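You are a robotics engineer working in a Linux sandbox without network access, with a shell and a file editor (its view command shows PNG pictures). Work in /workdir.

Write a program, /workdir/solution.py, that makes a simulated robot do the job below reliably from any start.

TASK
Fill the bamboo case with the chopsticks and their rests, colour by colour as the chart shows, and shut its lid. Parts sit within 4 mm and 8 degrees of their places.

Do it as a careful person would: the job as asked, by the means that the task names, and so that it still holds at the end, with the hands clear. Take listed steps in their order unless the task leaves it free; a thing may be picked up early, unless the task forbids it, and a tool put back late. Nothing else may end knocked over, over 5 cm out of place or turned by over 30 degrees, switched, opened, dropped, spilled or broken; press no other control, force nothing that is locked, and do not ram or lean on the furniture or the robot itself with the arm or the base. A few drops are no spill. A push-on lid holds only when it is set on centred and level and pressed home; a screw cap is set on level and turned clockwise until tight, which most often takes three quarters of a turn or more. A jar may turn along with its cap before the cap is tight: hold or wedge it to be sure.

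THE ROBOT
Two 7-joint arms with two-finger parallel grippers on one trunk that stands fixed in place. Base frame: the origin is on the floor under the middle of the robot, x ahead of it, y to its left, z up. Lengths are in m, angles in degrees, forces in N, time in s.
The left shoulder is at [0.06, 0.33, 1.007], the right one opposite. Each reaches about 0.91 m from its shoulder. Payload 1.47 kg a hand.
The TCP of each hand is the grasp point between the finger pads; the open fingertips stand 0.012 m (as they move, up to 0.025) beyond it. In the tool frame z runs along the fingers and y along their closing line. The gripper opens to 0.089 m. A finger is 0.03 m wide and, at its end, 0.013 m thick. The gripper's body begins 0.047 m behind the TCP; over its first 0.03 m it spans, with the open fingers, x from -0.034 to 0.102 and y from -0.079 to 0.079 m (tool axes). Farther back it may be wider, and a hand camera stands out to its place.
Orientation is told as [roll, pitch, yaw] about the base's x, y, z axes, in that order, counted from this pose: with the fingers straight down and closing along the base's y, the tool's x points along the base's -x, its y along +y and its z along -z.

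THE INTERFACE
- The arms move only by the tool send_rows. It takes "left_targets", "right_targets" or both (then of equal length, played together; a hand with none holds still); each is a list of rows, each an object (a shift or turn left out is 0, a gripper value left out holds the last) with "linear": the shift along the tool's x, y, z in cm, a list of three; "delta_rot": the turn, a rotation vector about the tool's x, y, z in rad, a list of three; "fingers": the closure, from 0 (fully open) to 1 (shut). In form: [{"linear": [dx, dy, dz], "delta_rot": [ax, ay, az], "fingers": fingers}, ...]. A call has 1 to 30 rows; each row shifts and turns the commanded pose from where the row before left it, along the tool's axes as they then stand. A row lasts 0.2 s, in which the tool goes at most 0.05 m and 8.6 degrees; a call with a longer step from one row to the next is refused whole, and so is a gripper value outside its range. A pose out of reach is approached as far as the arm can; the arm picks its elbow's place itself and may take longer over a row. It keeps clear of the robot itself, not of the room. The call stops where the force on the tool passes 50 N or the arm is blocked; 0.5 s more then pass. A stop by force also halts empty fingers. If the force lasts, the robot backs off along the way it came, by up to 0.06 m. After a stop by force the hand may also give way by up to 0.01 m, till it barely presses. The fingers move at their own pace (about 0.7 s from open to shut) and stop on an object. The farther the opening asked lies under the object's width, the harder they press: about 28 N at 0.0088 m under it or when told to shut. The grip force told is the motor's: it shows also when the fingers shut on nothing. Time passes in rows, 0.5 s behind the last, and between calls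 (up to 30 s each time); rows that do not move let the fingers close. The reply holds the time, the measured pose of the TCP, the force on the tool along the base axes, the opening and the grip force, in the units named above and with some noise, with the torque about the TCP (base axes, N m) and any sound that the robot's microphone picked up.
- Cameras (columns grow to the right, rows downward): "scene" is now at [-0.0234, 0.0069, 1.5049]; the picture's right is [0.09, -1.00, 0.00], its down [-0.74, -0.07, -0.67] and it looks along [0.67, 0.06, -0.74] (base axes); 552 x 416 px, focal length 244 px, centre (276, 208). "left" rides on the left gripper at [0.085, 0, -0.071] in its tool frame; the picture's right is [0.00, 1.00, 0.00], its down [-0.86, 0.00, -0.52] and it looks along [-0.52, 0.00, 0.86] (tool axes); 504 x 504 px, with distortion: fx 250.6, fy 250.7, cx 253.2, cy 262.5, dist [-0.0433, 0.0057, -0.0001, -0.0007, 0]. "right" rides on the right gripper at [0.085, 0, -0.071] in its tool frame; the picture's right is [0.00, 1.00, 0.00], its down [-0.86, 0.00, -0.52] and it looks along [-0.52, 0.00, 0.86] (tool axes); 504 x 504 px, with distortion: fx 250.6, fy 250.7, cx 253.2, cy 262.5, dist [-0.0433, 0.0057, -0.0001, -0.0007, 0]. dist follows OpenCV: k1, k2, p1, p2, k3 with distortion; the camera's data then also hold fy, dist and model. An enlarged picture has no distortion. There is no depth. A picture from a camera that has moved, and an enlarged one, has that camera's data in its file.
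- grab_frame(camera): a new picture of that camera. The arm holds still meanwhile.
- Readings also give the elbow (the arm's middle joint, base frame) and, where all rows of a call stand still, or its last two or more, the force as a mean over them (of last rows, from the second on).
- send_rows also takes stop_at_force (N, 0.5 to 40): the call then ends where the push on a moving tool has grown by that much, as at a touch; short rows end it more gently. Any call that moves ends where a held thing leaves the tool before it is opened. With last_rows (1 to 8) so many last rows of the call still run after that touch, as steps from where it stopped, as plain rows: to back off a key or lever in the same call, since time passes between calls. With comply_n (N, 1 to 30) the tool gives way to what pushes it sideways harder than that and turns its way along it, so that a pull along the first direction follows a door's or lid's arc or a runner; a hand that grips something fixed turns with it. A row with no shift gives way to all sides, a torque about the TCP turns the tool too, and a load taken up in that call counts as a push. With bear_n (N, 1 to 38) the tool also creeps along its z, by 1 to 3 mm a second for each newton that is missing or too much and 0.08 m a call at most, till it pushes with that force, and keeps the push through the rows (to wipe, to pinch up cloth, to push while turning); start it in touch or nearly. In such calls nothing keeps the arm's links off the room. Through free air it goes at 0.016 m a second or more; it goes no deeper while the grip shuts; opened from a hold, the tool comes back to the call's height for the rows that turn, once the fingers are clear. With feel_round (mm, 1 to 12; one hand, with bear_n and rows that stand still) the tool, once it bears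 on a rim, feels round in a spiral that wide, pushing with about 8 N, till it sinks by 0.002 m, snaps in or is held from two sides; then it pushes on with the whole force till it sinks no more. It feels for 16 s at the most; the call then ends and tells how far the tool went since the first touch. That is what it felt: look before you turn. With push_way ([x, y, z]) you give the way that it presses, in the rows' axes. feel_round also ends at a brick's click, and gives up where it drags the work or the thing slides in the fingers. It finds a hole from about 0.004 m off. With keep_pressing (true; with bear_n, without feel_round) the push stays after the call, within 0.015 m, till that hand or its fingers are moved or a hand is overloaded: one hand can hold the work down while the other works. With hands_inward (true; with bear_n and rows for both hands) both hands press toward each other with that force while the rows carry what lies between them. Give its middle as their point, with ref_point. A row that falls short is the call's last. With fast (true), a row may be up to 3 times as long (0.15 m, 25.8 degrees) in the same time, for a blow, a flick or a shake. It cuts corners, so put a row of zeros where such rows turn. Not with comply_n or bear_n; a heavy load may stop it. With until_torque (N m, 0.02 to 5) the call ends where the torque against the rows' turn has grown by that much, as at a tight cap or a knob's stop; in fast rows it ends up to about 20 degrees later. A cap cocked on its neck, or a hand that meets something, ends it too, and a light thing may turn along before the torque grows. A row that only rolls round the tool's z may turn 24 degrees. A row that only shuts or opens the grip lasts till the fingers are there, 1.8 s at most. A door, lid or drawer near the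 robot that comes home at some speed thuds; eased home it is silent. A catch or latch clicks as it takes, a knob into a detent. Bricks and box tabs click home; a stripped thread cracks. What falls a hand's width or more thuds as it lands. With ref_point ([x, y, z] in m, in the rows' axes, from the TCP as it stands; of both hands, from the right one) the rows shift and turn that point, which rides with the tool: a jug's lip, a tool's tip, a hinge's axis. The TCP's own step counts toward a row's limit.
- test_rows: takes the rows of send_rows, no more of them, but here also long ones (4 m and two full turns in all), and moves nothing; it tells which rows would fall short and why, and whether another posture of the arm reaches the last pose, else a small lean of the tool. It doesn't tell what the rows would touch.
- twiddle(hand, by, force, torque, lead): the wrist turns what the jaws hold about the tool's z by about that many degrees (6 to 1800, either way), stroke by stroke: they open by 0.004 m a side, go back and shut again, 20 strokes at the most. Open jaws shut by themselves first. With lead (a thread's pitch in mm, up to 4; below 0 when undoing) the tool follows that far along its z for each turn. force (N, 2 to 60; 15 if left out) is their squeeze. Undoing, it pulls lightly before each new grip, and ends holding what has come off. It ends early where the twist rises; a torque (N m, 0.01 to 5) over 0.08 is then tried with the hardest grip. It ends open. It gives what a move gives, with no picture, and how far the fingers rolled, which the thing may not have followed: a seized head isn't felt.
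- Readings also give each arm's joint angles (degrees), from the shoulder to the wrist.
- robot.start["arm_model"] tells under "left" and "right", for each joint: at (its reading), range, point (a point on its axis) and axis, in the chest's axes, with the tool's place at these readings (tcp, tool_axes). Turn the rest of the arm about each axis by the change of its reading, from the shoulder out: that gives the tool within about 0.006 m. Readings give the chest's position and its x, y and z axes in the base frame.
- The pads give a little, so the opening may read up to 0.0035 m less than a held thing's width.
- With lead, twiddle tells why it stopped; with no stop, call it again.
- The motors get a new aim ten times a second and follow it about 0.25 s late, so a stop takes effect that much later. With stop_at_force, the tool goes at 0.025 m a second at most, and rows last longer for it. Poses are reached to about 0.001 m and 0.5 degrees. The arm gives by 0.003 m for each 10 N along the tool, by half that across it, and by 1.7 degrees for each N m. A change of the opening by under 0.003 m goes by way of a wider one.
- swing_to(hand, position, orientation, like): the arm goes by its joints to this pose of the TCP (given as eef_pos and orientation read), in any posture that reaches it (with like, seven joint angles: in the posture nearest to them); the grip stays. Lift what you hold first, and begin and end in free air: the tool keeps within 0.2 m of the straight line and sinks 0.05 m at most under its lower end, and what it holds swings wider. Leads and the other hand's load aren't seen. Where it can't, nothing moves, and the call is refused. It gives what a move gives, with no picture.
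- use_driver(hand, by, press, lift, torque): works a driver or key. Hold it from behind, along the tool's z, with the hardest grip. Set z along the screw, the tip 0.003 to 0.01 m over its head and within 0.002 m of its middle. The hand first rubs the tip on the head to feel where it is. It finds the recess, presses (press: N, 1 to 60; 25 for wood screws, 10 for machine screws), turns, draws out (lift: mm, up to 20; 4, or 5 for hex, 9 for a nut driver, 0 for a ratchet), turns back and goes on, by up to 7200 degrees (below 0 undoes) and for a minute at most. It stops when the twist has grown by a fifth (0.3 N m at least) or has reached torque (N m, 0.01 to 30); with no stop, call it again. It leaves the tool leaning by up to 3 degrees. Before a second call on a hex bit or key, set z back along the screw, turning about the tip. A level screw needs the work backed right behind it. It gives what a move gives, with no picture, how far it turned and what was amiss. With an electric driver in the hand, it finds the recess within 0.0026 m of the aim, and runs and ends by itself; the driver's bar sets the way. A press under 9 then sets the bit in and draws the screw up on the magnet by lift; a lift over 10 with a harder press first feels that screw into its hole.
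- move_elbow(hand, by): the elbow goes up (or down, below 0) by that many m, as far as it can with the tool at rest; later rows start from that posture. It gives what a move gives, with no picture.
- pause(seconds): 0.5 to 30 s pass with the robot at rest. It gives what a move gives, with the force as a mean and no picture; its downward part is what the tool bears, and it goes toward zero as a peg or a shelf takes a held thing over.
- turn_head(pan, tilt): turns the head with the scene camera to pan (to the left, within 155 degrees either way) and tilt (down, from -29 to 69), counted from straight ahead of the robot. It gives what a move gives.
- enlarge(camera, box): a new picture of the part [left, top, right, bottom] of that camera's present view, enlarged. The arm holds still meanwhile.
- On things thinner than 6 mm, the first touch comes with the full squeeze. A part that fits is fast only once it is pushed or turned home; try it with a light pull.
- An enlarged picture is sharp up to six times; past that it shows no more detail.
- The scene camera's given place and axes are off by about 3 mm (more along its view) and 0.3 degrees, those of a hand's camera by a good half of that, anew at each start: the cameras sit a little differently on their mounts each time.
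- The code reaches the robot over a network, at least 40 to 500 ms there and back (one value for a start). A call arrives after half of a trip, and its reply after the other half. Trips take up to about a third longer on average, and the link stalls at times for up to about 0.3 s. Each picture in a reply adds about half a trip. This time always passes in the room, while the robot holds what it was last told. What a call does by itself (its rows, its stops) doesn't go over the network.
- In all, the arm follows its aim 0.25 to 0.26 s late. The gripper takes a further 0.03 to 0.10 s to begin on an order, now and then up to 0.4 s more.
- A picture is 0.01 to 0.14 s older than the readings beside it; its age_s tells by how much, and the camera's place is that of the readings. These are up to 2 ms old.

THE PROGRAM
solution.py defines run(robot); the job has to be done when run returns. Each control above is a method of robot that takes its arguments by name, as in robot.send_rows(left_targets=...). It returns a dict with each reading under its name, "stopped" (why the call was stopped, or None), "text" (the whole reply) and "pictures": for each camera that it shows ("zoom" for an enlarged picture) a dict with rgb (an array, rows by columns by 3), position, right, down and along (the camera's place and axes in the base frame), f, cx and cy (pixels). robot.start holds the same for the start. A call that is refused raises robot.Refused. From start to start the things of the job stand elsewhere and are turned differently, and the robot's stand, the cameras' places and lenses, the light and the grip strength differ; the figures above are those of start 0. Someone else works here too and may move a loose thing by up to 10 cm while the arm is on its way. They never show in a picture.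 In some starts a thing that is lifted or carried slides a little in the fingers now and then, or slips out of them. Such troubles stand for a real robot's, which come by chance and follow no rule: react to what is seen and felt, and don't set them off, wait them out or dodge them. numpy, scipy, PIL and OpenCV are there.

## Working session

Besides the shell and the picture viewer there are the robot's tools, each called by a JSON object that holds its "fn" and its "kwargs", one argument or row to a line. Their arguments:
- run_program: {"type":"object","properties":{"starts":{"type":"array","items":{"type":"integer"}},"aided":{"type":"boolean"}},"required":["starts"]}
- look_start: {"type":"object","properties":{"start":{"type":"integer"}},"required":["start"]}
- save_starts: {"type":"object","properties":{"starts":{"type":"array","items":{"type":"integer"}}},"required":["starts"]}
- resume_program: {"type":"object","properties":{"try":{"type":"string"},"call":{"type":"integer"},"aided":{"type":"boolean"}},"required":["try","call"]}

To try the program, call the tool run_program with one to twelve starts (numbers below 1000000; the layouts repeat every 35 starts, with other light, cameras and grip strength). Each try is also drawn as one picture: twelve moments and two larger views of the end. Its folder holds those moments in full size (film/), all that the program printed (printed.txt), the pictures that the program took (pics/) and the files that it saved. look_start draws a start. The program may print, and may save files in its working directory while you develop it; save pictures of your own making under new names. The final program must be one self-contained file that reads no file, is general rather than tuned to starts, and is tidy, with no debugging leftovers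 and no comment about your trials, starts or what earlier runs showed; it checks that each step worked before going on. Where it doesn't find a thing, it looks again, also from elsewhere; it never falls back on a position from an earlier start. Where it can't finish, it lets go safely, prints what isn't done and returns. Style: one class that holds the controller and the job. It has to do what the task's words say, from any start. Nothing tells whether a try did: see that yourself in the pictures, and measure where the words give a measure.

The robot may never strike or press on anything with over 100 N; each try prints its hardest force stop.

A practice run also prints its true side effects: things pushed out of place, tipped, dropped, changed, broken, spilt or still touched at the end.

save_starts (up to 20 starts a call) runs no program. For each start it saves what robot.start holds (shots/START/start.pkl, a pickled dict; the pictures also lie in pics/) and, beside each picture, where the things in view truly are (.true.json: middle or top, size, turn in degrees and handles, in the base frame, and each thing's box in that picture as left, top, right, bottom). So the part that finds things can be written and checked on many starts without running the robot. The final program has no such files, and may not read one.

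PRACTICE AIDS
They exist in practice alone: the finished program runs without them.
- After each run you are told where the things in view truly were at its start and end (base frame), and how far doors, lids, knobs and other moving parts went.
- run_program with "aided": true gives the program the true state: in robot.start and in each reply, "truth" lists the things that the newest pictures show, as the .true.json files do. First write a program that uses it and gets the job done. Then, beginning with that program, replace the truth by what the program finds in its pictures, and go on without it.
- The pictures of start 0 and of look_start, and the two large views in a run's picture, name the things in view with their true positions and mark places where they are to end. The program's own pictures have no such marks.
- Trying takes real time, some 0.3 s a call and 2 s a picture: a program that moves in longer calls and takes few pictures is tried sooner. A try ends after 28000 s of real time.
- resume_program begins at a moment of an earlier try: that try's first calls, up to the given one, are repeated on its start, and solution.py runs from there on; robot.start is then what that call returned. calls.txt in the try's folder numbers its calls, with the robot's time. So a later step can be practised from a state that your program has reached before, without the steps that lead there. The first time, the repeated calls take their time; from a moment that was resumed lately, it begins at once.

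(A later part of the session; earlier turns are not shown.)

```bash
cd /workdir && cat src/h_job.py src/e_lid.py
```

```text
    # ------------------------------------------------------------------ looking round

    def views(self, target, distance, count, hands=None, varied=False):
        """Pictures of the target from so many different places, taken by the nearest hand that can."""
        for hand in hands or sorted(HANDS, key=lambda hand: np.linalg.norm(self.shoulder[hand] - target)):
            spots = self.viewpoints(hand, target, distance, (20, 40) if varied else (20,))
            yaw = self.heading(hand, self.aim[hand])[1]
            chosen = [min(spots, key=lambda spot: spot.lean + abs(spot.yaw - yaw) / 4)] if spots else []
            while 0 < len(chosen) < min(count, len(spots)):
                chosen.append(max(spots, key=lambda spot: min(
                    np.linalg.norm(spot.eye - other.eye) + (0.003 if varied else -0.0005) * angle_between(spot.pose[1], other.pose[1])
                    for other in chosen)))
            pictures = self.shoot(hand, chosen)
            if pictures:
                return pictures
        return []

    def shoot(self, hand, spots):
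        return [self.snap(hand) for spot in sorted(spots, key=lambda spot: spot.yaw) if self.travel(hand, spot.pose, WIDE)]

    def overview(self):
        """The sharp scene picture of the work and the chart."""
        x, y, _ = self.case[0]
        return self.panorama([(x + ahead, y + side, self.table + height) for ahead, height in ((-0.25, 0), (0.35, 0.2)) for side in (-0.45, 0.45)])

    def regain_case(self):
        """Finds the case and its lid anew, from afar and then closely. Gives the pictures."""
        log('    REGAIN CASE')
        before = self.case[0]
        for _ in range(3):
            for hand in HANDS:
                self.park(hand)
            scene = self.overview()
            if self.track_case([scene], FINE, 0.003) or self.spot_case(scene):
                self.spot_lid([scene])
                pictures = [scene] + self.views(self.from_case([0, -0.02, 0.01]), 0.25, 2)
                if self.track_case(pictures, FINE, 0.003):
                    self.spot_lid(pictures)
                    self.home = self.home + self.case[0] - before
                    return pictures
        raise RuntimeError("the case can't be found")

    def find_case(self):
        pan, tilt = self.robot.start["head pan, tilt"]
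        for swing in 0, 30, -30:
            if swing:
                self.reading = self.robot.turn_head(pan=pan + swing, tilt=tilt)
            if self.spot_case(self.panorama()):
                self.table = self.case[0][2]
                return
        raise RuntimeError("the case can't be found")

    def calibrate(self, scene):
        """Learns from views of the case how the cameras sit on their mounts, and the height of the table."""
        pictures = [scene]
        for hand in HANDS:
            pictures += self.views(self.from_case([0, -0.02, 0.01]), 0.27, 4, hands=[hand], varied=True)
        for radii in COARSE[1:], FINE[1:]:
            self.case = self.fit(pictures, self.case_outline, self.case, (0.02, 0.02, 0.01, 0, 0, 0.1), radii, calibrate=True)
        self.table = self.case[0][2]
        shares = [self.match([picture], self.case_outline, self.case) for picture in pictures]
        log('calibrated', np.round(shares, 2), np.round(1000 * self.case[0], 1), {c: np.round(1000 * m, 1) for c, m in self.mounts.items()})
        return min(shares[1:], default=0) > 0.6

    def read_chart(self, scene):
        _, chart = self.spot_chart(scene)
        for side in () if chart else (0.3, 0.0, -0.3):
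            for picture in self.views(self.case[0] + [0.1, side, 0.1], 0.3, 4, varied=True):
                chart = chart or self.spot_chart(picture)[1]
            if chart:
                break
        else:
            if not chart:
                raise RuntimeError("the chart can't be read")
        order, (x, y, _) = chart
        self.far_edge = x - 0.06
        board = np.stack(np.broadcast_arrays(x, y + np.arange(-0.34, 0.45, 0.03)[:, None], self.table + np.arange(0, 0.28, 0.03)), -1)
        self.fixtures.append(self.balls(board, 0.025))
        # Of a pair, the stick with less room beside it goes in first.
        self.slots = [Record(kind=kind, colour=colour, v=(2 - row) * ROW_PITCH + side * first * PAIR_HALF, part=None)
                      for row, (colour, first) in enumerate(zip(order, (1, 1, 1, 1, -1)))
                      for kind, side in (("chopstick", 1), ("chopstick", -1), ("rest", 0))]
        log('chart', order, x, y)

    def confirm(self, part, pictures=None):
        """Looks for the part in pictures from close by. Tells whether it is there, or can't be seen from there."""
        guess = part.pose
        log('  CLOSER')
        pictures = pictures or self.views(self.hallmark(part.kind, guess), 0.22, 2)
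        pictures = [picture for picture in pictures if self.shows(picture, part.kind, guess)]
        if pictures and not self.spot_part(part, pictures, guess[0], 0.04, 0.55):
            log('  MIRAGE', part.colour, part.kind, guess[0])
            part.mirages.append(guess)
        return part.pose is not None

    def study(self, part):
        """Looks aslant from both sides at a part that may have fallen, and notes how it lies.
        Which way up a level rest lies shows in the bow of its long edges."""
        def slant(spot):
            return unit(spot.eye - p) @ R[:, 1]

        def fit_of(roll):
            return sum(self.snugness(picture, lambda eye: self.rest_outline(part.colour, roll), part.pose) for picture in pictures)

        p, R = part.pose
        spots = {hand: self.viewpoints(hand, (p + self.hallmark(part.kind, part.pose)) / 2, 0.17, (30, 45)) for hand in HANDS}
        hand = max(HANDS, key=lambda hand: np.ptp([0] + [slant(spot) for spot in spots[hand]]) - np.linalg.norm(self.shoulder[hand] - p))
        if not spots[hand]:
            return
        sides = [max(spots[hand], key=lambda spot: side * slant(spot) - abs(spot.yaw - 180) / 2000) for side in (-1, 1)]
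        above = self.shoot(hand, [min(spots[hand], key=lambda spot: spot.lean + abs(spot.yaw - 180) / 20)])
        pictures = self.shoot(hand, sides)
        if self.confirm(part, above + pictures) and part.kind == "rest":
            part.roll = 0 if is_askew(part) else max(REST_ROLLS, key=lambda roll: fit_of(roll) + 0.06 * (roll == 0))
        if part.pose: log('    ROLL', part.colour, part.roll, 'tilt %.0f' % np.degrees(np.arccos(part.pose[1][2, 2])), np.round([fit_of(roll) for roll in REST_ROLLS], 2), np.round([slant(picture) for picture in pictures], 2), self.in_case(p), self.err(part, part.pose))

    def find_parts(self, parts, pictures):
        """Seeks the lost ones among the parts in the pictures, and looks more closely where these leave a doubt."""
        middle = np.array([self.far_edge - 0.3, self.case[0][1]])
        for part in sorted((part for part in parts if not part.pose), key=lambda part: part.colour == "black"):
            for _ in range(2):
                if not 0 < self.spot_part(part, pictures, middle, np.array([0.3, 0.55]), 0.5) < DOUBTFUL or self.confirm(part):
                    break
            if part.pose: log('  known', part.colour, part.kind, np.round(part.pose[0], 3), part.roll, self.err(part, part.pose))
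        return all(part.pose for part in parts)

    def search(self, parts, near):
        """Looks for lost parts: first near the given place, then for all loose parts all over the table."""
        x, y, _ = self.case[0]
        places = [(x + ahead, y + side) for ahead in (-0.05, -0.2, 0.1) for side in (0.27, -0.27, 0.0)]
        log('  SEARCH', [(part.colour, part.kind) for part in parts if not part.pose], near)
        if self.find_parts(parts, self.views(np.array([*near[:2], self.table]), 0.27, 2)):
            return
        scene = self.regain_case()[0]
        if self.find_parts(parts, [scene]):
            return
        for place in places:
            pictures = self.views(np.array([*place, self.table]), 0.27, 2)
            self.drop_mirages(pictures)
            if self.find_parts(self.loose_parts(), pictures + [scene]):
                return
        for part in parts:
            part.shaken |= not part.pose

    def loose_parts(self):
        return [part for part in self.parts if all(slot.part is not part for slot in self.slots)]

    def drop_mirages(self, pictures):
        """Forgets the parts whose places the pictures show empty."""
        for part in self.loose_parts():
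            if part.pose and any(self.in_sight(picture, self.part_balls(part)[:, :3] + 0.004 * UP).all() for picture in pictures):
                if self.fit_part(part, pictures, part.pose).share < 0.3:
                    log('  GONE', part.colour, part.kind)
                    part.pose = None

    def survey(self):
        for hand in HANDS:
            self.unfold(hand)
        self.find_case()
        for _ in range(3):
            scene = self.overview()
            self.mounts = {camera: np.zeros(6) for camera in self.mounts}
            if self.track_case([scene], FINE, 0.005) or self.spot_case(scene):
                self.spot_lid([scene])
                if not self.slots:
                    self.read_chart(scene)
                if self.calibrate(scene):
                    break
            for hand in HANDS:
                self.park(hand)
        else:
            raise RuntimeError("the cameras don't agree on where the case is")
        self.home = self.case[0]
        pictures = [scene]
        for side in -0.27, 0.27:
            pictures += self.views(self.case[0] + [-0.02, side, 0], 0.3, 2)
        self.spot_lid(pictures)
        if not self.find_parts(self.parts, pictures):
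            self.search(self.parts, self.case[0])
        rails = np.vstack([line((x, -0.02, 0.003), (x, 0.02, 0.003), 0.004) for x in (-RACK_RAIL, RACK_RAIL)])
        self.fixtures += [self.balls(part.pose[0] + rails @ part.pose[1].T, 0.003) for part in self.parts if part.pose and self.is_racked(part)]

    # ------------------------------------------------------------------ the job

    def is_seated(self, pose, slot, slack):
        """Whether a part at this pose sits in the slot: neither end lies aside, or up on a wall."""
        (p, R), (q, S) = pose, self.seat(slot)
        half, stray = (STICK_HALF, 0.004) if slot.kind == "chopstick" else (REST_HALF[0], 0.0045)
        middle, way = (p - q) @ S, half * R[:, 0] @ S
        if slot.kind == "chopstick" and way[0] < 0:
            return False
        _, aside, high = np.array([1, abs(middle[1]), middle[2]]) + abs(way)
        return abs(middle[:2]).max() < 0.003 * slack and aside < stray * slack and high < (0.0045 if slot.kind == "chopstick" else 0.003)

    def candidates(self, slot, near):
        """The loose parts that suit the slot. Lost ones are sought, first near the given place."""
        parts = [part for part in self.loose_parts() if (part.kind, part.colour) == (slot.kind, slot.colour)]
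        for _ in range(3):
            if not all(part.pose for part in parts):
                self.search(parts, near)
            found = [part for part in parts if part.pose]
            for part in found:
                if part.shaken:
                    self.study(part)
            if all(part.pose for part in found):
                break
        return [part for part in parts if part.pose]

    def fill(self, slot):
        """Brings a part of the slot's kind and colour to sit in it."""
        last, stuck = None, False
        for attempt in range(12):
            parts = self.candidates(slot, self.pose(last.hand)[0] if last else self.case[0])
            for part in parts:
                if not part.roll and self.is_seated(part.pose, slot, 1.5 if stuck else 1.0 if attempt < 3 else 1.3):
                    slot.part, part.pose = part, self.seat(slot)
                    log('  SEATED')
                    return
            if not parts or self.reading["clock"] > PATIENCE:
                return
            parts = [part for part in parts if self.in_case(part.pose[0]) or (last and part is last.part)] or parts
            seat = self.seat(slot)
            plans = [plan for plan in (self.plan_next(part, seat) for part in parts) if plan]
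            if plans:
                last = max(plans, key=lambda plan: (plan.seat is not seat, plan.cost))
                plan = last; log(slot.colour, slot.kind, '%.3f' % slot.v, plan.hand, 'cost %.1f' % plan.cost, plan.grip.name, 'pitch %.0f' % np.degrees(np.arcsin(plan.grip.pose[1][0, 2])), 'rolls', plan.pick.roll, plan.drop.roll, 'direct' if plan.seat is seat else 'STOPOVER', 'clock', self.reading['clock'], '%.0f' % (time.time() - T0), 'droop %.3f' % self.droop(plan.hand))
                self.carry_out(last)
            elif not stuck:
                self.confirm(parts[0])
            elif not self.make_room(parts[0], slot):
                if self.is_mirage(parts[0], parts[0].pose):
                    return
                parts[0].mirages.append(parts[0].pose)
                parts[0].pose = None
            stuck = not plans

    def carry_out(self, plan):
        """Moves the part as planned, and looks how it lies then."""
        hand, part = plan.hand, plan.part
        if self.droop(hand) > 0.03 or part.failures:
            self.park(hand)
        if self.take(plan) and self.put(plan):
            hover = self.aim[hand]
            part.shaken |= not self.examine(hand, part, [hover, self.aside(hand, part, hover, self.opening(hand))])

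    def make_room(self, part, slot):
        """Shifts the case so that the part can be brought to its slot. Tells whether there was a way."""
        shift = self.plan_room(part, slot)
        log('  ROOM', shift)
        if shift is not None:
            self.slide_case(shift)
        return shift is not None

    def inspect(self):
        """Looks over the filled case and takes back the slots whose parts aren't seen in them."""
        def borne_out(slot, pictures):
            seen = self.fit_part(slot.part, pictures, self.seat(slot))
            log('  inspect', slot.colour, slot.kind, '%.2f' % seen.share, np.round(1000 * (seen.pose[0] - self.seat(slot)[0]) @ self.case[1], 1), np.round(np.degrees(rotvec(self.case[1].T @ seen.pose[1])), 1), self.err(slot.part, self.seat(slot)))
            return seen.share > 0.5 and self.is_seated(seen.pose, slot, 1.5)

        pictures = [picture for u in (-0.09, 0.06) for picture in self.views(self.from_case([u, -0.02, 0.01]), 0.22, 2)]
        if not (pictures and self.track_case(pictures)):
            pictures = self.regain_case()
        for slot in self.slots:
            if slot.part and not borne_out(slot, pictures) and not borne_out(slot, self.views(slot.part.pose[0], 0.19, 3) or pictures):
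                slot.part.pose, slot.part.shaken, slot.part = None, True, None

    def pack(self):
        for _ in range(3):
            for slot in self.slots:
                if not slot.part:
                    self.fill(slot)
            self.inspect()
            missing = ["%s %s" % (slot.colour, slot.kind) for slot in self.slots if not slot.part]
            if not missing:
                return
        raise RuntimeError("not in its place: " + ", ".join(missing))

    def withdraw(self):
        """Lets go of what the hands hold and takes them away from the work."""
        for hand in HANDS:
            if self.held[hand]:
                self.set_down(hand)
        for hand in HANDS if self.case else ():
            if not self.is_parked(hand):
                self.move(hand, [self.backed(self.aim[hand], 0.04, 0.08)], touch=15)
                self.park(hand)

    def do_job(self):
        """Does the job. After a bump it draws back, looks anew and goes on."""
        for _ in range(4):
            try:
                self.withdraw()
                if self.home is None:
                    self.survey()
                else:
                    self.regain_case()
                self.pack()
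                self.shut_lid()
                print("Done: the case is packed and its lid is shut.")
                return
            except (InterruptedError, RuntimeError, self.robot.Refused) as error:
                trouble = error
                log('TROUBLE', error)
            if not isinstance(trouble, InterruptedError):
                break
        with suppress(InterruptedError, self.robot.Refused):
            self.withdraw()
        log('NOT DONE', trouble)
        print("Not done: %s. %d of %d parts are packed and the lid isn't shut."
              % (trouble, len(self.parts) - len(self.loose_parts()), len(self.parts)))
    # ------------------------------------------------------------------ the lid

    def straddle(self, way, degrees, slant, skew, reach):
        """The hand's pose and opening with a side edge of the lid loosely between its fingers."""
        origin = self.from_case(self.lid_point(way.side * HALF_U, way.radius, LID_THICK / 2, degrees))
        inward, radial, normal = (self.case[1] @ v for v in (
            [-way.side, 0, 0], turn("x", -degrees) @ [0, -1, 0], turn("x", -degrees) @ UP))
        c, s = np.cos(np.radians(slant)), np.sin(np.radians(slant))
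        # The opening changes by whole notches: a small change goes by way of a wider opening, and the lid would fall.
        opening = NOTCH * np.ceil((LID_THICK + 0.0075 + reach * abs(s) / c) / c / NOTCH)
        y, ahead = s * inward + c * normal, c * inward - s * normal
        z = np.cos(np.radians(skew)) * ahead - np.sin(np.radians(skew)) * radial
        x = np.cross(y, z)
        corner = origin + (reach + opening / 2 * abs(s)) * inward - reach * s / c / 2 * normal
        p = corner - fingertip(opening) * z - 0.0155 * np.tanh(20 * x @ ahead) * x
        return (p, np.stack([way.facing * x, way.facing * y, z], 1)), opening

    def lid_stations(self, way):
        """Lid angle, hand pose and opening, from the open lid to just short of shut."""
        stations = []
        last = np.degrees((0.003 + LID_REACH / np.cos(np.radians(WEDGE)) / np.sin(np.radians(WEDGE))) / way.radius)
        for degrees in np.linspace(self.lid_angle, last, 30):
            t = np.clip((LID_OPEN - degrees) / 95, 0, 1)
            slant, skew = way.slant + t * (WEDGE - way.slant), way.skew + t * (way.last_skew - way.skew)
            stations.append((degrees, *self.straddle(way, degrees, slant, skew, LID_REACH)))
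        return stations

    def lid_ways(self):
        balls = self.obstacles(lid=False)
        ways = []
        for hand, side, facing, radius, slant, skew, last_skew in product(
                HANDS, (-1, 1), (-1, 1), (0.18, 0.14), (0, -25, -40, -55), (0, 25, 50), (0, -30, 30)):
            way = Record(hand=hand, side=side, facing=facing, radius=radius, slant=slant, skew=skew, last_skew=last_skew)
            first = self.straddle(way, self.lid_angle, slant, skew, LID_REACH)[0]
            if self.posture(hand, first) is None:
                continue
            stations = self.lid_stations(way)[::-3]
            arms = [self.posture(hand, pose) for _, pose, _ in stations] + [self.posture(hand, self.backed(first, 0.04))]
            if None not in arms:
                way.cost = max(arm.strain for arm in arms) + (slant / 50) ** 2 + (skew / 60) ** 2 + (last_skew / 40) ** 2 + (0.18 - radius) / 0.06
                ways.append(way)
        for way in sorted(ways, key=lambda way: way.cost):
            stations = self.lid_stations(way)
            if all(self.clearance(way.hand, pose, opening, balls) > 0.001 for _, pose, opening in stations):
                _, poses, openings = zip(*stations)
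                approach = self.route(way.hand, self.aim[way.hand], self.backed(poses[0], 0.045), openings[0])
                if approach and self.in_reach(way.hand, approach + [*poses, self.backed(poses[-1], 0.06)]):
                    yield way, stations

    def lower_lid(self, way, stations):
        """Leads the lid down between the fingers, then draws the lower finger from under it."""
        hand, (_, first, opening) = way.hand, stations[0]
        log('lid', way)
        if not self.travel(hand, self.backed(first, 0.045), opening):
            return
        free = self.move(hand, [first], step=0.01, touch=4)
        log('  in', self.reading['stopped'], self.reading[hand + '_contact_force'])
        for notch, stretch in groupby(stations[1:], key=lambda station: station[2]):
            poses = [pose for _, pose, _ in stretch]
            free = free and self.move(hand, poses, step=0.01, opening=None if notch == opening else notch, touch=10)
            opening = notch
            log('  arc', len(poses), np.round(1000 * (self.pose(hand)[0] - poses[-1][0]), 1), self.reading['stopped'], self.reading[hand + '_contact_force'], self.opening(hand))
        if free:
            out = self.case[1] @ [way.side * np.sin(np.radians(WEDGE)), 0, -np.cos(np.radians(WEDGE))]
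            end = self.aim[hand][0] + 0.014 * out
            for _ in range(4):
                done = self.glide(hand, (end - self.aim[hand][0]) @ out * out, step=0.0005, touch=3)
                log('  out', done, self.reading[hand + '_contact_force'])
                if done:
                    break
                self.move(hand, [self.backed(self.aim[hand], 0.001)])
        self.move(hand, [self.backed(self.aim[hand], 0.06)], step=0.01)
        self.lid_angle = 0.0 if free else self.lid_angle

    def sees_lid_shut(self):
        """Whether the scene camera shows the lid lying on the rim. The case may have given way a little."""
        for hand in HANDS:
            self.park(hand)
        scene = [self.overview()]
        pose = self.fit(scene, self.lid_outline, self.lid_pose(0.0), (0.01, 0.01, 0, 0.05, 0, 0.05), COARSE[1:] + FINE)
        log('  shut?', '%.2f' % self.match(scene, self.lid_outline, pose), np.round(1000 * self.to_case(pose[0]), 1), np.round(np.degrees(rotvec(self.case[1].T @ pose[1])), 1))
        return self.match(scene, self.lid_outline, pose) > 0.65 and angle_between(pose[1], level_axes(pose[1][:, 0])) < LID_SHUT

    def shut_lid(self):
        for attempt in range(4):
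            for hand in HANDS:
                self.park(hand)
            choice = next(islice(self.lid_ways(), attempt, None), None) if self.lid_angle > 20 else None
            if choice is None:
                break
            self.lower_lid(*choice)
            if self.sees_lid_shut():
                return
            self.lid_angle = LID_OPEN
            self.regain_case()
        if self.lid_angle > LID_SHUT:
            raise RuntimeError("the lid won't shut")
```

```bash
cd /workdir && cat src/f_see.py
```

```text
    # ------------------------------------------------------------------ pictures

    def picture(self, camera, data):
        """A picture with its camera's data and, for each pixel, how like wood and each colour it is."""
        rgb = cv2.GaussianBlur(np.asarray(data["rgb"], np.float32), (0, 0), 0.6)
        r, g, b = np.moveaxis(np.log(rgb + 6), 2, 0)
        grey = (2 - (abs(r - g - 0.03) + abs(g - b - 0.03)) / 0.22).clip(0, 1)
        wood = np.where(rgb[..., 0] > 240, np.maximum(r - b, 1.5 * (g - b)), r - b)      # in a glare the red is cut off
        like = {"wood": wood, "shaft": 2 * g - b - 0.5 * r,
                "black": 0.6 * grey * ((np.median(g[::4, ::4]) - g).clip(0) + (r - b + 0.1).clip(0, 0.2)),
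                "red": (r - g - 0.6 * abs(g - b) - 0.15).clip(0), "yellow": (g - b - 1.2 * abs(r - g) - 0.17).clip(0),
                "green": 1.5 * (g - np.maximum(r, b) - 0.02).clip(0), "blue": 1.5 * (b - np.maximum(r, g) - 0.13).clip(0)}
        return Record(camera=camera, rgb=rgb, like=like, light=0.12 * (r + g + b), eye=np.array(data["position"], float),
                      axes=np.array([data["right"], data["down"], data["along"]], float).T,
                      focal=np.array([data["f"], data.get("fy", data["f"])]), centre=np.array([data["cx"], data["cy"]]),
                      lens=data.get("dist", [0] * 5), hand=(self.pose(camera), self.opening(camera)) if camera in HANDS else None)

    def snap(self, camera):
        return self.picture(camera, self.robot.grab_frame(camera=camera)["pictures"][camera])

    def panorama(self, points=None):
        """The scene camera's picture, three times enlarged and made sharp round the points."""
        whole = self.robot.grab_frame(camera="scene")["pictures"]["scene"]
        size = np.array(np.shape(whole["rgb"])[1::-1])
        canvas = cv2.resize(np.float32(whole["rgb"]), None, fx=3, fy=3, interpolation=cv2.INTER_CUBIC)
        if points is not None:
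            pixels, tile = self.project(self.picture("scene", whole), points), size // 3
            low, high = np.clip(pixels.min(0), 0, size - tile), np.clip(pixels.max(0) - tile, 0, size - tile)
            counts = np.ceil(np.maximum(high - low, 0) / (tile - 4)).astype(int) + 1
            for corner in product(*(np.linspace(a, b, n) if n > 1 else [(a + b) / 2] for a, b, n in zip(low, high, counts))):
                box = [int(v) for v in (*corner, *(corner + tile))]
                zoom = self.robot.enlarge(camera="scene", box=box)["pictures"]["zoom"]
                scale = 3 * whole["f"] / zoom["f"]
                shift = [3 * whole[c] - scale * (zoom[c] - 0.5) - 0.5 for c in ("cx", "cy")]
                warp = np.column_stack([scale * np.eye(2), shift])
                left, top, right, bottom = 3 * np.array(box) + [2, 2, -2, -2]
                sharp = cv2.warpAffine(np.float32(zoom["rgb"]), warp, (right, bottom), flags=cv2.INTER_CUBIC,
                                       borderMode=cv2.BORDER_REPLICATE)[top:, left:]
                region = canvas[top:bottom, left:right]
                region[:] = sharp * np.median((region + 1) / (sharp.clip(0) + 1))
        return self.picture("scene", {**whole, "rgb": canvas.clip(0, 255), **{key: 3 * whole[key] for key in ("f", "cx", "cy")}})

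    def station(self, picture):
        """The camera's place and axes, put right by what is known of its mount."""
        mount = self.mounts[picture.camera]
        return picture.eye + picture.axes @ mount[:3], picture.axes @ cv2.Rodrigues(mount[3:])[0]

    def project(self, picture, points):
        eye, axes = self.station(picture)
        local = (np.asarray(points, float) - eye) @ axes
        x, y = np.moveaxis(local[..., :2] / np.maximum(local[..., 2:], 0.01), -1, 0).clip(-2, 2)
        k1, k2, p1, p2, k3 = picture.lens
        r2 = x * x + y * y
        gain = 1 + r2 * (k1 + r2 * (k2 + r2 * k3)) + 2 * (p1 * y + p2 * x)
        return picture.centre + picture.focal * np.stack([x * gain + p2 * r2, y * gain + p1 * r2], -1)

    @staticmethod
    def sample(image, pixels):
        at = np.float32(pixels - 0.5)
        return cv2.remap(image, at[..., 0], at[..., 1], cv2.INTER_LINEAR, borderMode=cv2.BORDER_REPLICATE)

    def in_sight(self, picture, points):
        """Which points lie in the picture, hidden neither by the case and its lid's frame nor by the camera's own hand."""
        eye = self.station(picture)[0]
        pixels = self.project(picture, points)
        seen = ((pixels > 6) & (pixels < np.array(picture.rgb.shape[1::-1]) - 6)).all(1)
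        seen &= np.linalg.norm(points - eye, axis=1) < 0.0025 * picture.focal[0]
        solids = [(self.case, CASE_BOXES), (self.lid_pose(self.lid_angle), LID_BARS)]
        if picture.hand:
            pose, opening = picture.hand
            tip, pad = fingertip(opening), opening / 2 + 0.0007
            boxes = [[-0.036, 0.036, -0.07, 0.07, -0.1, -0.045]]
            for side in (-1, 1):
                boxes.append([-0.017, 0.017, *sorted((side * pad, side * (pad + 0.015))), tip - 0.06, tip + 0.001])
                boxes.append([-0.02, 0.02, *sorted((side * (pad + 0.004), side * (pad + 0.05))), -0.05, tip - 0.03])
            solids.append((pose, np.array(boxes)))
        for (p, R), boxes in solids:
            seen &= ~crosses((points - p) @ R, (eye - p) @ R, boxes)
        return seen

    # ------------------------------------------------------------------ outlines
    # An outline is a list of (points, tangents, outward directions, colour inside, half width) in the
    # thing's axes, as seen from an eye that is given in those axes. An edge has no width, a thin shaft has.

    def case_outline(self, eye):
        """The edges between the case's wood and its lining or the table, save where a part hides them."""
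        balls = np.vstack([np.zeros((0, 4))] + [self.part_balls(part)[::2] for part in self.parts if part.pose])
        screens = self.to_case(balls[:, :3]) - eye
        u, v, bar = HALF_U - WALL, HALF_V - WALL, 0.003
        ends = [DIVIDER_U + bar, RAILS_U[0] - bar, RAILS_U[0] + bar, RAILS_U[1] - bar, RAILS_U[1] + bar, u]
        rings = [(-HALF_U, HALF_U, -HALF_V, HALF_V, 1, 0.0, (RIM, RIM, None, RIM))]
        rings += [(ends[i], ends[i + 1], -v, v, -1, FLOOR, (RIM, right, RIM, left))
                  for i, left, right in ((0, DIVIDER_TOP, None), (2, None, None), (4, None, RIM))]
        rings += [(POCKET_U - POCKET_HALF[0], POCKET_U + POCKET_HALF[0], row - POCKET_HALF[1], row + POCKET_HALF[1],
                   -1, FLOOR, (POCKET_TOP,) * 4) for row in ROW_PITCH * np.arange(-2, 3)]
        outline = []
        for u0, u1, v0, v1, sense, foot, tops in rings:
            corners = np.array([(u0, v0, 0), (u1, v0, 0), (u1, v1, 0), (u0, v1, 0)])
            for a, b, top in zip(corners, np.roll(corners, -1, 0), tops):
                along = unit(b - a)
                outward = sense * np.cross(along, UP)
                height = foot if (eye - a) @ outward > 0 else top
                if height is not None:
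                    points = line(a + 0.005 * along, b - 0.005 * along, 0.01) + height * UP
                    beside = (screens ** 2).sum(1) - (unit(points - eye) @ screens.T) ** 2
                    outline.append((points[(beside > (balls[:, 3] + 0.003) ** 2).all(1)], along, outward, "wood", 0.0))
        return outline

    @staticmethod
    def lid_outline(eye):
        """From within: the three free edges. From without: those edges of the frame's face that look away."""
        outline, without = [], eye[2] > 0
        for inset, sense in ((0.0, 1), (LID_FRAME, -1))[:1 + without]:
            u, near, far = HALF_U - inset, -inset, inset - LID_LENGTH
            corners = np.array([(-u, near, 0), (-u, far, 0), (u, far, 0), (u, near, 0), (-u, near, 0)])
            for a, b in zip(corners, corners[1:4 + without]):
                outward = sense * np.cross(unit(b - a), UP)
                faces = (eye - a) @ outward > 0
                if not (faces and without):
                    points = line(a + 0.1 * (b - a), b - 0.1 * (b - a), 0.012) + LID_THICK * (faces or without) * UP
                    outline.append((points, b - a, outward, "wood", 0.0))
        return outline

    @staticmethod
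    def rest_outline(colour, roll):
        """The border of the face that looks up: the glaze mirrors too much on the others."""
        a, half, h = REST_HALF - 0.0002
        t = np.linspace(-1, 1, 13)
        rims = [np.column_stack(np.broadcast_arrays(a * t, y, z)) @ turn("x", roll).T
                for y in (-half, half) for z in (-h, h - SADDLE * (1 - t * t))]
        near, far = sorted(sorted(rims, key=lambda rim: -rim[0, 2])[:2], key=lambda rim: rim[0, 1])
        x, y, _ = np.eye(3)
        outline = [(rim[1:-1], rim[2:] - rim[:-2], side * y, colour, 0.0) for rim, side in ((near, -1), (far, 1))]
        return outline + [(np.linspace(near[i], far[i], 8)[1:-1], y, end * x, colour, 0.0) for i, end in ((0, -1), (-1, 1))]

    def part_outline(self, part, eye):
        if part.kind == "rest":
            return self.rest_outline(part.colour, part.roll)
        x = np.array([1.0, 0.0, 0.0])
        toward = unit(eye * [0, 1, 1])
        across = np.cross(x, toward)
        shaft = line((0.004 - STICK_HALF) * x, (BAND_START - 0.004) * x, 0.005)
        band = line((BAND_START + 0.004) * x, (STICK_HALF - 0.004) * x, 0.005)
        spread = np.linspace(-0.3, 0.3, 3)[:, None] * across
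        butt = STICK_HALF * x + BUTT_RADIUS * (spread + np.sign(STICK_HALF - eye[0]) * 0.8 * toward)
        outline = [(band + side * BUTT_RADIUS * across, x, side * across, part.colour, 0.0) for side in (-1, 1)]
        outline += [(shaft, x, across, "wood", stick_radius(shaft[:, :1])), (butt, across, x, part.colour, 0.0),
                    (BAND_START * x + BUTT_RADIUS * (spread + toward), across, -x, part.colour, 0.0)]
        point_stands_out = part.pose and not self.in_case(part.pose[0])
        return outline + [(POINT_RADIUS * spread - STICK_HALF * x, across, -x, "wood", 0.0)] * bool(point_stands_out)

    # ------------------------------------------------------------------ fitting outlines to pictures

    def edges(self, picture, outline, pose, radius):
        """Seeks the picture's edges within the radius of the outline. Gives the points of the outline that
        are in sight, their image's gradient across the edge, and how many pixels off the edge lies (or nan)."""
        p, R = pose
        eye = self.station(picture)[0]
        pieces = outline((eye - p) @ R)
        local, tangents, outward, half = (np.vstack([np.broadcast_to(piece[i], piece[0].shape) for piece in pieces]) for i in (0, 1, 2, 4))
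        colours = np.array([piece[3] for piece in pieces for _ in piece[0]])
        points = p + local @ R.T
        seen = self.in_sight(picture, points + 0.0015 * unit(eye - points))
        points, tangents, outward, colours = points[seen], tangents[seen] @ R.T, outward[seen] @ R.T, colours[seen]
        if not seen.any():
            return Record(points=points, colours=colours, gradient=points, miss=np.zeros(0))
        pixels = self.project(picture, points)
        motion = (self.project(picture, points[:, None] + 1e-4 * np.eye(3)) - pixels[:, None]) / 1e-4
        along = unit(np.einsum("nk,nkj->nj", tangents, motion))
        normal = along[:, ::-1] * [1, -1]
        normal *= np.sign(np.einsum("nk,nkj,nj->n", outward, motion, normal))[:, None]
        gradient = np.einsum("nkj,nj->nk", motion, normal)
        steps = np.linspace(-1, 1, 41)
        scale = np.linalg.norm(gradient, axis=1, keepdims=True)
        offsets, half = np.maximum(radius * scale, 2.0) * steps, half[seen, :1] * scale

        def drop(image, span, shift=0.0):
            return sum(sign * self.sample(image, pixels[:, None] + (offsets + shift - sign * span)[..., None] * normal[:, None]
                                          + side * along[:, None]) for sign in (-1, 1) for side in (-1, 0, 1)) / 3

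        gate = sum(drop(picture.like[colour], 2.0) * (colours == colour)[:, None] for colour in set(colours))
        gate = np.maximum(gate, drop(picture.light, 2.0) * (colours != "wood")[:, None])
        strength = np.linalg.norm(drop(picture.rgb, 0.8), axis=2) * np.clip((gate - 0.02) / 0.12, 0, 1)
        strength *= np.clip(gate, 0.05, 1) ** (1 if radius > 0.002 else 0)
        if half.any():
            ridge = np.max([drop(picture.like[key], 1.5, half) - drop(picture.like[key], 1.5, -half) for key in ("wood", "shaft")], 0).clip(0) / 2
            gate, strength = np.where(half > 0, ridge, gate), np.where(half > 0, 100 * ridge ** 2 + ridge * 10, strength)
        best = (np.sqrt(strength) * np.exp(-0.5 * steps ** 2)).argmax(1)[:, None]
        peak, at = (np.take_along_axis(values, best, 1) for values in (strength, offsets))
        weights = np.maximum(strength - 0.6 * peak, 0) * (abs(offsets - at) < 1.5) + 1e-9
        found = (np.take_along_axis(gate, best, 1) > 0.06) & (peak > 0.5) & (abs(steps[best]) < 1)
        miss = np.where(found[:, 0], (weights * offsets).sum(1) / weights.sum(1), np.nan)
        return Record(points=points, colours=colours, gradient=gradient, miss=miss)

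    def fit(self, pictures, outline, pose, leeway, radii, calibrate=False):
        """Moves the pose, within its leeway (m and rad, own axes), till the outline lies on the pictures' edges.
        Each of the radii is a round that seeks the edges so far off. To calibrate, the mounts move too."""
        cameras = sorted(self.mounts) if calibrate else []
        leeway = np.r_[leeway, [v for camera in cameras for v in MOUNT_LEEWAY]] + 1e-7
        total = np.r_[np.zeros(6), [v for camera in cameras for v in self.mounts[camera]]]
        for radius in radii:
            p, R = pose
            rows, misses, scales = [], [], []
            for picture in pictures:
                edges = self.edges(picture, outline, pose, radius)
                points, gradient, miss = edges.points, edges.gradient, edges.miss
                eye, axes = self.station(picture)
                row = [gradient @ R, np.cross(points - p, gradient) @ R]
                for camera in cameras:
                    row += [-(camera == picture.camera) * v @ axes for v in (gradient, np.cross(points - eye, gradient))]
                found = ~np.isnan(miss)
                rows.append(np.hstack(row)[found])
                misses.append(miss[found])
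                scales.append(np.maximum(0.3 * radius * np.linalg.norm(gradient[found], axis=1), 0.5))
            J, miss, scale = np.vstack(rows) * leeway, np.concatenate(misses), np.concatenate(scales)
            step = np.zeros(len(leeway))
            for widen in (3, 2, 1, 1, 1):
                weight = 1 / ((widen * scale) ** 2 + (miss - J @ step) ** 2)
                step = np.linalg.solve((J.T * weight) @ J + np.eye(len(step)), J.T @ (weight * miss) - total / leeway)
            step *= leeway
            total += step
            pose = p + R @ step[:3], R @ cv2.Rodrigues(step[3:6])[0]
            self.mounts.update(zip(cameras, total[6:].reshape(-1, 6).copy()))
        return pose

    def match(self, pictures, outline, pose, doubt=0.0):
        """The share of the outline that the pictures bear out, for the colour that fares worst.
        Where little of it is in sight, the share leans toward the doubt."""
        found = [self.edges(picture, outline, pose, 0.0015) for picture in pictures]
        good = np.concatenate([abs(edges.miss) < np.maximum(0.001 * np.linalg.norm(edges.gradient, axis=1), 1.0) for edges in found])
        groups = [np.concatenate([edges.colours == colour for edges in found]) for colour in {piece[3] for piece in outline(UP)}]
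        return min((good[group].sum() + doubt * max(16 - group.sum(), 0)) / max(group.sum(), 16) for group in groups)

    def snugness(self, picture, outline, pose):
        """A finer measure than the match: how closely the picture's edges follow the outline where it fits best."""
        edges = self.edges(picture, outline, self.fit([picture], outline, pose, (0.01, 0.01, 0, 0, 0, 0.3), FINE), 0.002)
        return np.nansum(1 / (1 + (edges.miss / np.linalg.norm(edges.gradient, axis=1) / 0.0004) ** 2)) / max(len(edges.miss), 16)

    def lid_pose(self, degrees):
        """The lid's axes: x along the hinge, y from the free edge to the hinge, z out of its outer face."""
        return self.from_case([0, HINGE_V, HINGE_Z]), self.case[1] @ turn("x", -degrees)
```

```bash
cd /workdir && cat src/g_find.py
```

```text
    # ------------------------------------------------------------------ finding things

    def scan(self, picture, pattern, low, high, height, cell, degrees, count):
        """The level poses within an area, best first, at which the picture as seen from above shows the pattern."""
        pad = int(np.abs([strokes for _, *some in pattern for strokes in some]).max() * 1.25 * MM / cell) + 1
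        xs, ys = (np.arange(a - pad * cell, b + pad * cell, cell) for a, b in zip(low, high))
        pixels = self.project(picture, np.stack(np.broadcast_arrays(xs[:, None], ys, height), -1))
        views = {colour: cv2.GaussianBlur(self.sample(picture.like[colour], pixels), (0, 0), 0.7) for colour, *_ in pattern}
        xs, ys, pixels = xs[pad:-pad], ys[pad:-pad], pixels[pad:-pad, pad:-pad]

        def mean(colour, stroke, yaw):
            points = line(stroke[:2], stroke[2:], 8 * cell / MM) * MM @ turn("z", yaw)[:2, :2].T
            cells = pad + np.round(points / cell).astype(int)
            return sum(views[colour][i:i + len(xs), k:k + len(ys)] for i, k in cells) / len(cells)

        best, yaws = np.zeros((2, len(xs), len(ys)), np.float32)
        for yaw in range(0, 360, degrees):
            score = 1.0
            for colour, stroke, *flanks in pattern:
                contrast = mean(colour, stroke, yaw) - reduce(np.maximum, (mean(colour, flank, yaw) for flank in flanks))
                score = score * contrast.clip(0.02, 0.8)
            yaws[score > best] = yaw
            best = np.maximum(best, score)
        best = best ** (1 / len(pattern)) * ((pixels > 0) & (pixels < picture.rgb.shape[1::-1])).all(2)
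        peaks = np.argwhere((best == cv2.dilate(best, np.ones((7, 7)))) & (best > 0.04))
        return [(best[i, k], (np.array([xs[i], ys[k], height]), turn("z", yaws[i, k])))
                for i, k in sorted(peaks, key=lambda peak: -best[tuple(peak)])[:count]]

    def spot_case(self, picture):
        """Seeks the case anywhere ahead, at any table height while that isn't known. Tells whether it was found."""
        heights = [self.table] if self.table else np.arange(0.6, 0.92, 0.04)
        guesses = [guess for height in heights
                   for guess in self.scan(picture, CASE_PATTERN, (0.2, -0.7), (1.0, 0.7), height + RIM, 0.006, 4, 3)]
        best = 0.45, self.case
        for (_, (p, R)), flip in product(sorted(guesses, key=lambda guess: -guess[0])[:4], (0, 180)):
            self.case = p - RIM * UP, R @ turn("z", flip)
            for radii in (COARSE, FINE):
                self.case = self.fit([picture], self.case_outline, self.case, (0.03, 0.03, 0 if self.table else 0.03, 0, 0, 0.1), radii)
            best = max(best, (self.match([picture], self.case_outline, self.case), self.case), key=lambda result: result[0])
        self.place_case(best[1])
        return best[0] > 0.45

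    def track_case(self, pictures, radii=FINE[1:], leeway=0.0003):
        """Trims the case's pose. Tells whether the pictures, the last above all, agree with it."""
        pose = self.fit(pictures, self.case_outline, self.case, (leeway, leeway, 0, 0, 0, 5 * leeway), radii)
        log('    case', np.round(1000 * self.to_case(pose[0]), 1), '%.2f' % angle_between(pose[1], self.case[1]), '%.2f' % self.match(pictures[-1:], self.case_outline, pose, 1.0))
        if self.match(pictures[-1:], self.case_outline, pose, doubt=1.0) < 0.55:
            return False
        self.place_case(pose)
        return True

    def place_case(self, pose):
        self.case = pose
        for slot in self.slots:
            if slot.part:
                slot.part.pose = self.seat(slot)

    def spot_lid(self, pictures):
        """Notes how far the lid stands open, if the pictures show it. Most often it leans on its stop."""
        shares, before = {}, self.lid_angle
        for self.lid_angle in np.arange(LID_OPEN, -1, -1):
            shares[self.lid_angle] = self.match(pictures, self.lid_outline, self.lid_pose(self.lid_angle))
            if shares[LID_OPEN] > 0.5:
                break
        best = max(shares, key=shares.get)
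        log('    lid', best, '%.2f' % shares[best])
        self.lid_angle = best if shares[best] > 0.35 else before

    def colour_at(self, kind, pictures, pose):
        """The colour that the pictures show where a part of this kind would have its own, or None."""
        p, R = pose
        xs = np.linspace(BAND_START + 0.005, STICK_HALF - 0.005, 12) if kind == "chopstick" else np.linspace(-0.018, 0.018, 12)
        points = p + xs[:, None] * R[:, 0] + (0.001 if kind == "chopstick" else 0.006) * UP
        seen = np.concatenate([self.in_sight(picture, points) for picture in pictures])
        samples = {colour: np.concatenate([self.sample(picture.like[colour], self.project(picture, points[None]))[0] for picture in pictures])
                   for colour in COLOURS}
        likeness = {colour: np.percentile(samples[colour][seen], 70) if seen.any() else 0.0 for colour in COLOURS}
        best = max(COLOURS, key=likeness.get)
        return best if likeness[best] > 0.08 else None

    def stands_out(self, picture, pose):
        """How well a black rest at this pose is set off all round. A shadow or a piece of a bar is not."""
        p, R = pose
        corners = p + (np.array(list(product((-1, 1), repeat=3))) * (REST_HALF - 0.001 * UP)) @ R.T
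        hull = cv2.convexHull(np.float32(self.project(picture, corners)))[:, 0]
        span = max(0.0025 * picture.focal[0] / np.linalg.norm(p - picture.eye), 2.0)
        contrasts = []
        for a, b in zip(hull, np.roll(hull, -1, 0)):
            outward = span * unit((b - a)[::-1] * [1, -1])
            outward *= np.sign(outward @ (a - hull.mean(0)))
            border = line(a, b, span)[None]
            dark, light = (self.sample(image, border - outward) - self.sample(image, border + outward) for image in (picture.like["black"], picture.light))
            contrasts.extend(np.maximum(dark, 0.7 * abs(light))[0, 1:-1])
        return np.percentile(contrasts or [0.0], 15)

    def band_shift(self, part, pictures, pose):
        """How far along the stick's line its coloured band lies from where this pose has it."""
        p, R = pose
        xs = np.arange(-0.05, 0.181, MM)
        points = p + xs[:, None] * R[:, 0] + np.array([-0.0015, 0, 0.0015])[:, None, None] * R[:, 1]
        seen = np.array([self.in_sight(picture, points[1] + 0.004 * UP) for picture in pictures])
        likeness = np.array([self.sample(picture.like[part.colour], self.project(picture, points)).max(0) for picture in pictures])
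        on_band = seen & (xs > BAND_START) & (xs < STICK_HALF)
        level = max(np.percentile(likeness[on_band], 70), 0.08) if on_band.any() else np.inf
        votes = (((likeness / level).clip(0, 1) - 0.45) * seen).sum(0)
        shifts = np.arange(-0.05, 0.051, MM)
        at = xs - shifts[:, None]
        pattern = np.select([at < BAND_START - 0.03, at < BAND_START, at < STICK_HALF, at < STICK_HALF + 0.01], [0, -1, 1, -0.5])
        return shifts[(pattern @ votes - 20 * abs(shifts)).argmax()]

    def fit_part(self, part, pictures, pose, radii=FINE):
        """The part's pose near the given one, and the share of its outline that the pictures bear out."""
        outline = partial(self.part_outline, part)
        sights = unit((np.array([picture.eye for picture in pictures]) - pose[0]) @ pose[1] * [0, 1, 1])
        depth = (sights @ sights.T).min() < np.cos(np.radians(12))
        leeway = (0.01, 0.01, 0.005 * depth, 0, 0.05 * depth, 0.1) if part.kind == "chopstick" else (0.01, 0.01, 0.0005, 0, 0, 0.3)
        pose = self.fit(pictures, outline, pose, leeway, radii)
        shift = self.band_shift(part, pictures, pose) if part.kind == "chopstick" else 0.0
        if abs(shift) > 0.0035:
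            pose = self.fit(pictures, outline, (pose[0] + shift * pose[1][:, 0], pose[1]), leeway, FINE)
        if part.kind == "rest" and len(pictures) > 2 and self.in_case(pose[0]):
            p, R = self.fit(pictures, outline, pose, (0.01, 0.01, 0.004, 0, 0.15, 0.3), FINE)
            end_is_up = p[2] + REST_HALF[0] * abs(R[2, 0]) > self.table + FLOOR + REST_HALF[2] + 0.003
            pose = (p, R) if end_is_up else pose
        return Record(share=self.match(pictures, outline, pose) * self.credit(part, pictures, pose), pose=pose)

    def credit(self, part, pictures, pose):
        """How far the colours at this pose speak for the part, from 0 to 1."""
        credit = 1.0 if self.colour_at(part.kind, pictures, pose) == part.colour else 0.4
        if (part.kind, part.colour) == ("rest", "black") and not self.in_case(pose[0]):
            contrasts = [self.stands_out(picture, pose) for picture in pictures if self.shows(picture, part.kind, pose)]
            credit *= np.clip(np.mean(contrasts or [0.0]) / 0.09, 0, 1)
        return credit

    def cover(self, picture, colour, middles, axes):
        """How much of the colour a rest at each of these poses covers in the picture, less what else it covers."""
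        sights = np.einsum("nij,ni->nj", axes, unit(picture.eye - middles))
        total = 0.0
        for k in range(3):
            face = np.array(list(product(*(np.linspace(-1, 1, n) if i != k else [1.0] for i, n in enumerate((9, 4, 4))))))
            points = middles[:, None] + np.sign(sights[:, k, None, None]) * (face * (REST_HALF - MM)) @ axes.transpose(0, 2, 1)
            likeness = (self.sample(picture.like[colour], self.project(picture, points)) / 0.3).clip(0, 1).mean(1)
            total += abs(sights[:, k]) * REST_HALF[1] / REST_HALF[k] * (likeness - 0.4)
        return total

    def settle(self, part, pictures, middle):
        """The pose, at any height and turn, at which a rest best covers its colour round the middle."""
        random, count = np.random.default_rng(0), 800
        middles, axes = middle + random.normal(0, 0.006, (count, 3)), Rotation.random(count, 0).as_matrix()
        for scale in 0.8 ** np.arange(12):
            middles = np.resize(middles, (count, 3)) + random.normal(0, 0.005 * scale, (count, 3))
            axes = np.resize(axes, (count, 3, 3)) @ Rotation.from_rotvec(random.normal(0, 0.3 * scale, (count, 3))).as_matrix()
            scores = np.mean([self.cover(picture, part.colour, middles, axes) for picture in pictures], 0)
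            best = np.argsort(-scores)[:count // 10]
            middles, axes = middles[best], axes[best]
        pose = middles[0], max((axes[0] @ turn("x", roll) for roll in REST_ROLLS), key=lambda R: R[2, 2])
        return Record(share=(0.55 + scores.max() / 3) * self.credit(part, pictures, pose), pose=pose)

    def best_stance(self, part, pictures, guess):
        """Tries the ways in which a part may lie that the first picture shows at the guess, the usual one first."""
        def lifted(height, slope=0):
            return eye + (p - eye) * (height - eye[2]) / (p[2] - eye[2]), R @ turn("y", slope)

        eye, p, R = self.station(pictures[0])[0], guess[0], level_axes(guess[1][:, 0])
        if part.kind == "chopstick":
            stances = [lifted(self.table + height) for height in (STICK_Z, BUTT_RADIUS, RIM + 0.002)]
            stances += [lifted(self.table + RIM, slope) for slope in (-12, 12) if part.shaken]
        else:
            floors = [self.table + height for height in (FLOOR, STICK_Z + BUTT_RADIUS) if self.in_case(p)]
            stances = [lifted(height + REST_HALF[2]) for height in (self.ground([p])[0], *floors)]
        best = None
        for stance in stances:
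            result = self.fit_part(part, pictures, stance, (0.007,) + FINE)
            best = result if best is None or result.share > best.share else best
            if best.share > (0.92 if part.shaken else 0.85) or best.share < 0.15 and not part.shaken or len(pictures) == 1:
                return best
        if part.kind == "rest" and part.shaken:
            askew = self.settle(part, pictures, lifted(self.table + RIM - 0.005)[0])
            middle = askew.pose[0]
            if askew.share > 0.5 and middle[2] > self.ground([middle])[0] + REST_HALF[2] + 0.005:
                return askew
        return best

    def spot_part(self, part, pictures, middle, reach, need):
        """Seeks a part round a place, but neither on the chart nor where another part lies. Gives how well it is borne out, or 0."""
        def taken(pose):
            others = [(other.kind, other.pose) for other in self.parts
                      if other is not part and other.pose and (other.colour == part.colour or not part.shaken)]
            return pose[0][0] > self.far_edge or any(self.coincide((part.kind, pose), other) for other in others)

        stick = part.kind == "chopstick"
        pattern = [(colour or part.colour, *strokes) for colour, *strokes in (STICK_PATTERN if stick else REST_PATTERN)]
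        area = middle[:2] - reach, middle[:2] + reach, self.table + (STICK_Z if stick else REST_HALF[2])
        best = Record(share=need, pose=None)
        for picture in pictures:
            guesses = (guess for _, guess in self.scan(picture, pattern, *area, 0.002, 2 if stick else 10, 60))
            for guess in islice((guess for guess in guesses if not taken(guess) and self.shows(picture, part.kind, guess)), 4):
                others = [other for other in pictures if other is not picture and self.shows(other, part.kind, guess)]
                others.sort(key=lambda other: np.linalg.norm(other.eye - guess[0]))
                result = self.best_stance(part, [picture] + others[:3], guess)
                result.share = result.share if others else min(result.share - 0.1, DOUBTFUL - 0.01)
                result.share -= 0.25 * self.is_mirage(part, result.pose)
                log('      guess', part.colour, part.kind, np.round(result.pose[0], 3), '%.2f' % result.share, len(others))
                best = result if result.share > best.share and not taken(result.pose) else best
                if best.share > 0.75:
                    break
            if best.share > 0.75:
                break
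        part.pose = best.pose
        return best.share if best.pose else 0.0

    @staticmethod
    def hallmark(kind, pose):
        """The middle of a part's coloured piece."""
        return pose[0] + (kind == "chopstick") * (BAND_START + STICK_HALF) / 2 * pose[1][:, 0]

    def shows(self, picture, kind, pose):
        return self.in_sight(picture, self.hallmark(kind, pose)[None] + 0.008 * UP)[0]

    def coincide(self, one, other):
        """Whether the coloured pieces of two parts, each given as its kind and pose, are the same piece."""
        along, across, _ = abs((self.hallmark(*one) - self.hallmark(*other)) @ level_axes(other[1][1][:, 0]))
        if one[0] == other[0] == "chopstick":
            parallel = one[1][1][:, 0] @ other[1][1][:, 0] > 0.998
            return along < (0.2 if parallel else 0.055) and across < 0.007
        return along < 0.025 and across < 0.011

    def is_mirage(self, part, pose):
        """Whether the part was once thought to lie so, to no avail."""
        return any(self.coincide((part.kind, pose), (part.kind, mirage)) for mirage in part.mirages)

    def spot_chart(self, picture):
        """Seeks the chart's column of five swatches. Gives their colours from the hinge on, and the column's place."""
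        cell, (x, y, _) = 0.002, self.case[0]
        ys, zs = np.arange(y - 0.6, y + 0.6, cell), self.table + np.arange(0.45, -0.15, -cell)
        wall = np.stack(np.broadcast_arrays(x + 0.35, ys, zs[:, None]), -1)
        pixels = self.project(picture, wall)
        views = {colour: cv2.blur(self.sample(like, pixels), (7, 3)) for colour, like in picture.like.items()}
        best = 0.06, None
        for pitch, slant in product(np.arange(0.024, 0.052, 0.0015) / cell, np.linspace(-0.3, 0.3, 7)):
            def at(view, rows):
                return np.roll(view, (-round(rows * pitch), -round(rows * pitch * slant)), (0, 1))

            contrasts = np.array([views[c] - np.maximum(at(views[c], -0.5), at(views[c], 0.5)) for c in COLOURS])
            swatches = contrasts.max(0).clip(0, 0.3) * (np.minimum(at(views["wood"], -0.5), at(views["wood"], 0.5)) > 0.35)
            score = np.prod([at(swatches, row) for row in range(-2, 3)], 0) ** 0.2
            spot = np.unravel_index(score.argmax(), score.shape)
            order = [COLOURS[at(contrasts.argmax(0), row)[spot]] for row in range(-2, 3)] if score[spot] > best[0] else []
            if len(set(order)) == len(COLOURS):
                eye = self.station(picture)[0]
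                best = score[spot], (order, eye + (wall[spot] - eye) * (self.table + CHART_MIDDLE - eye[2]) / (wall[spot][2] - eye[2]))
        return best
```

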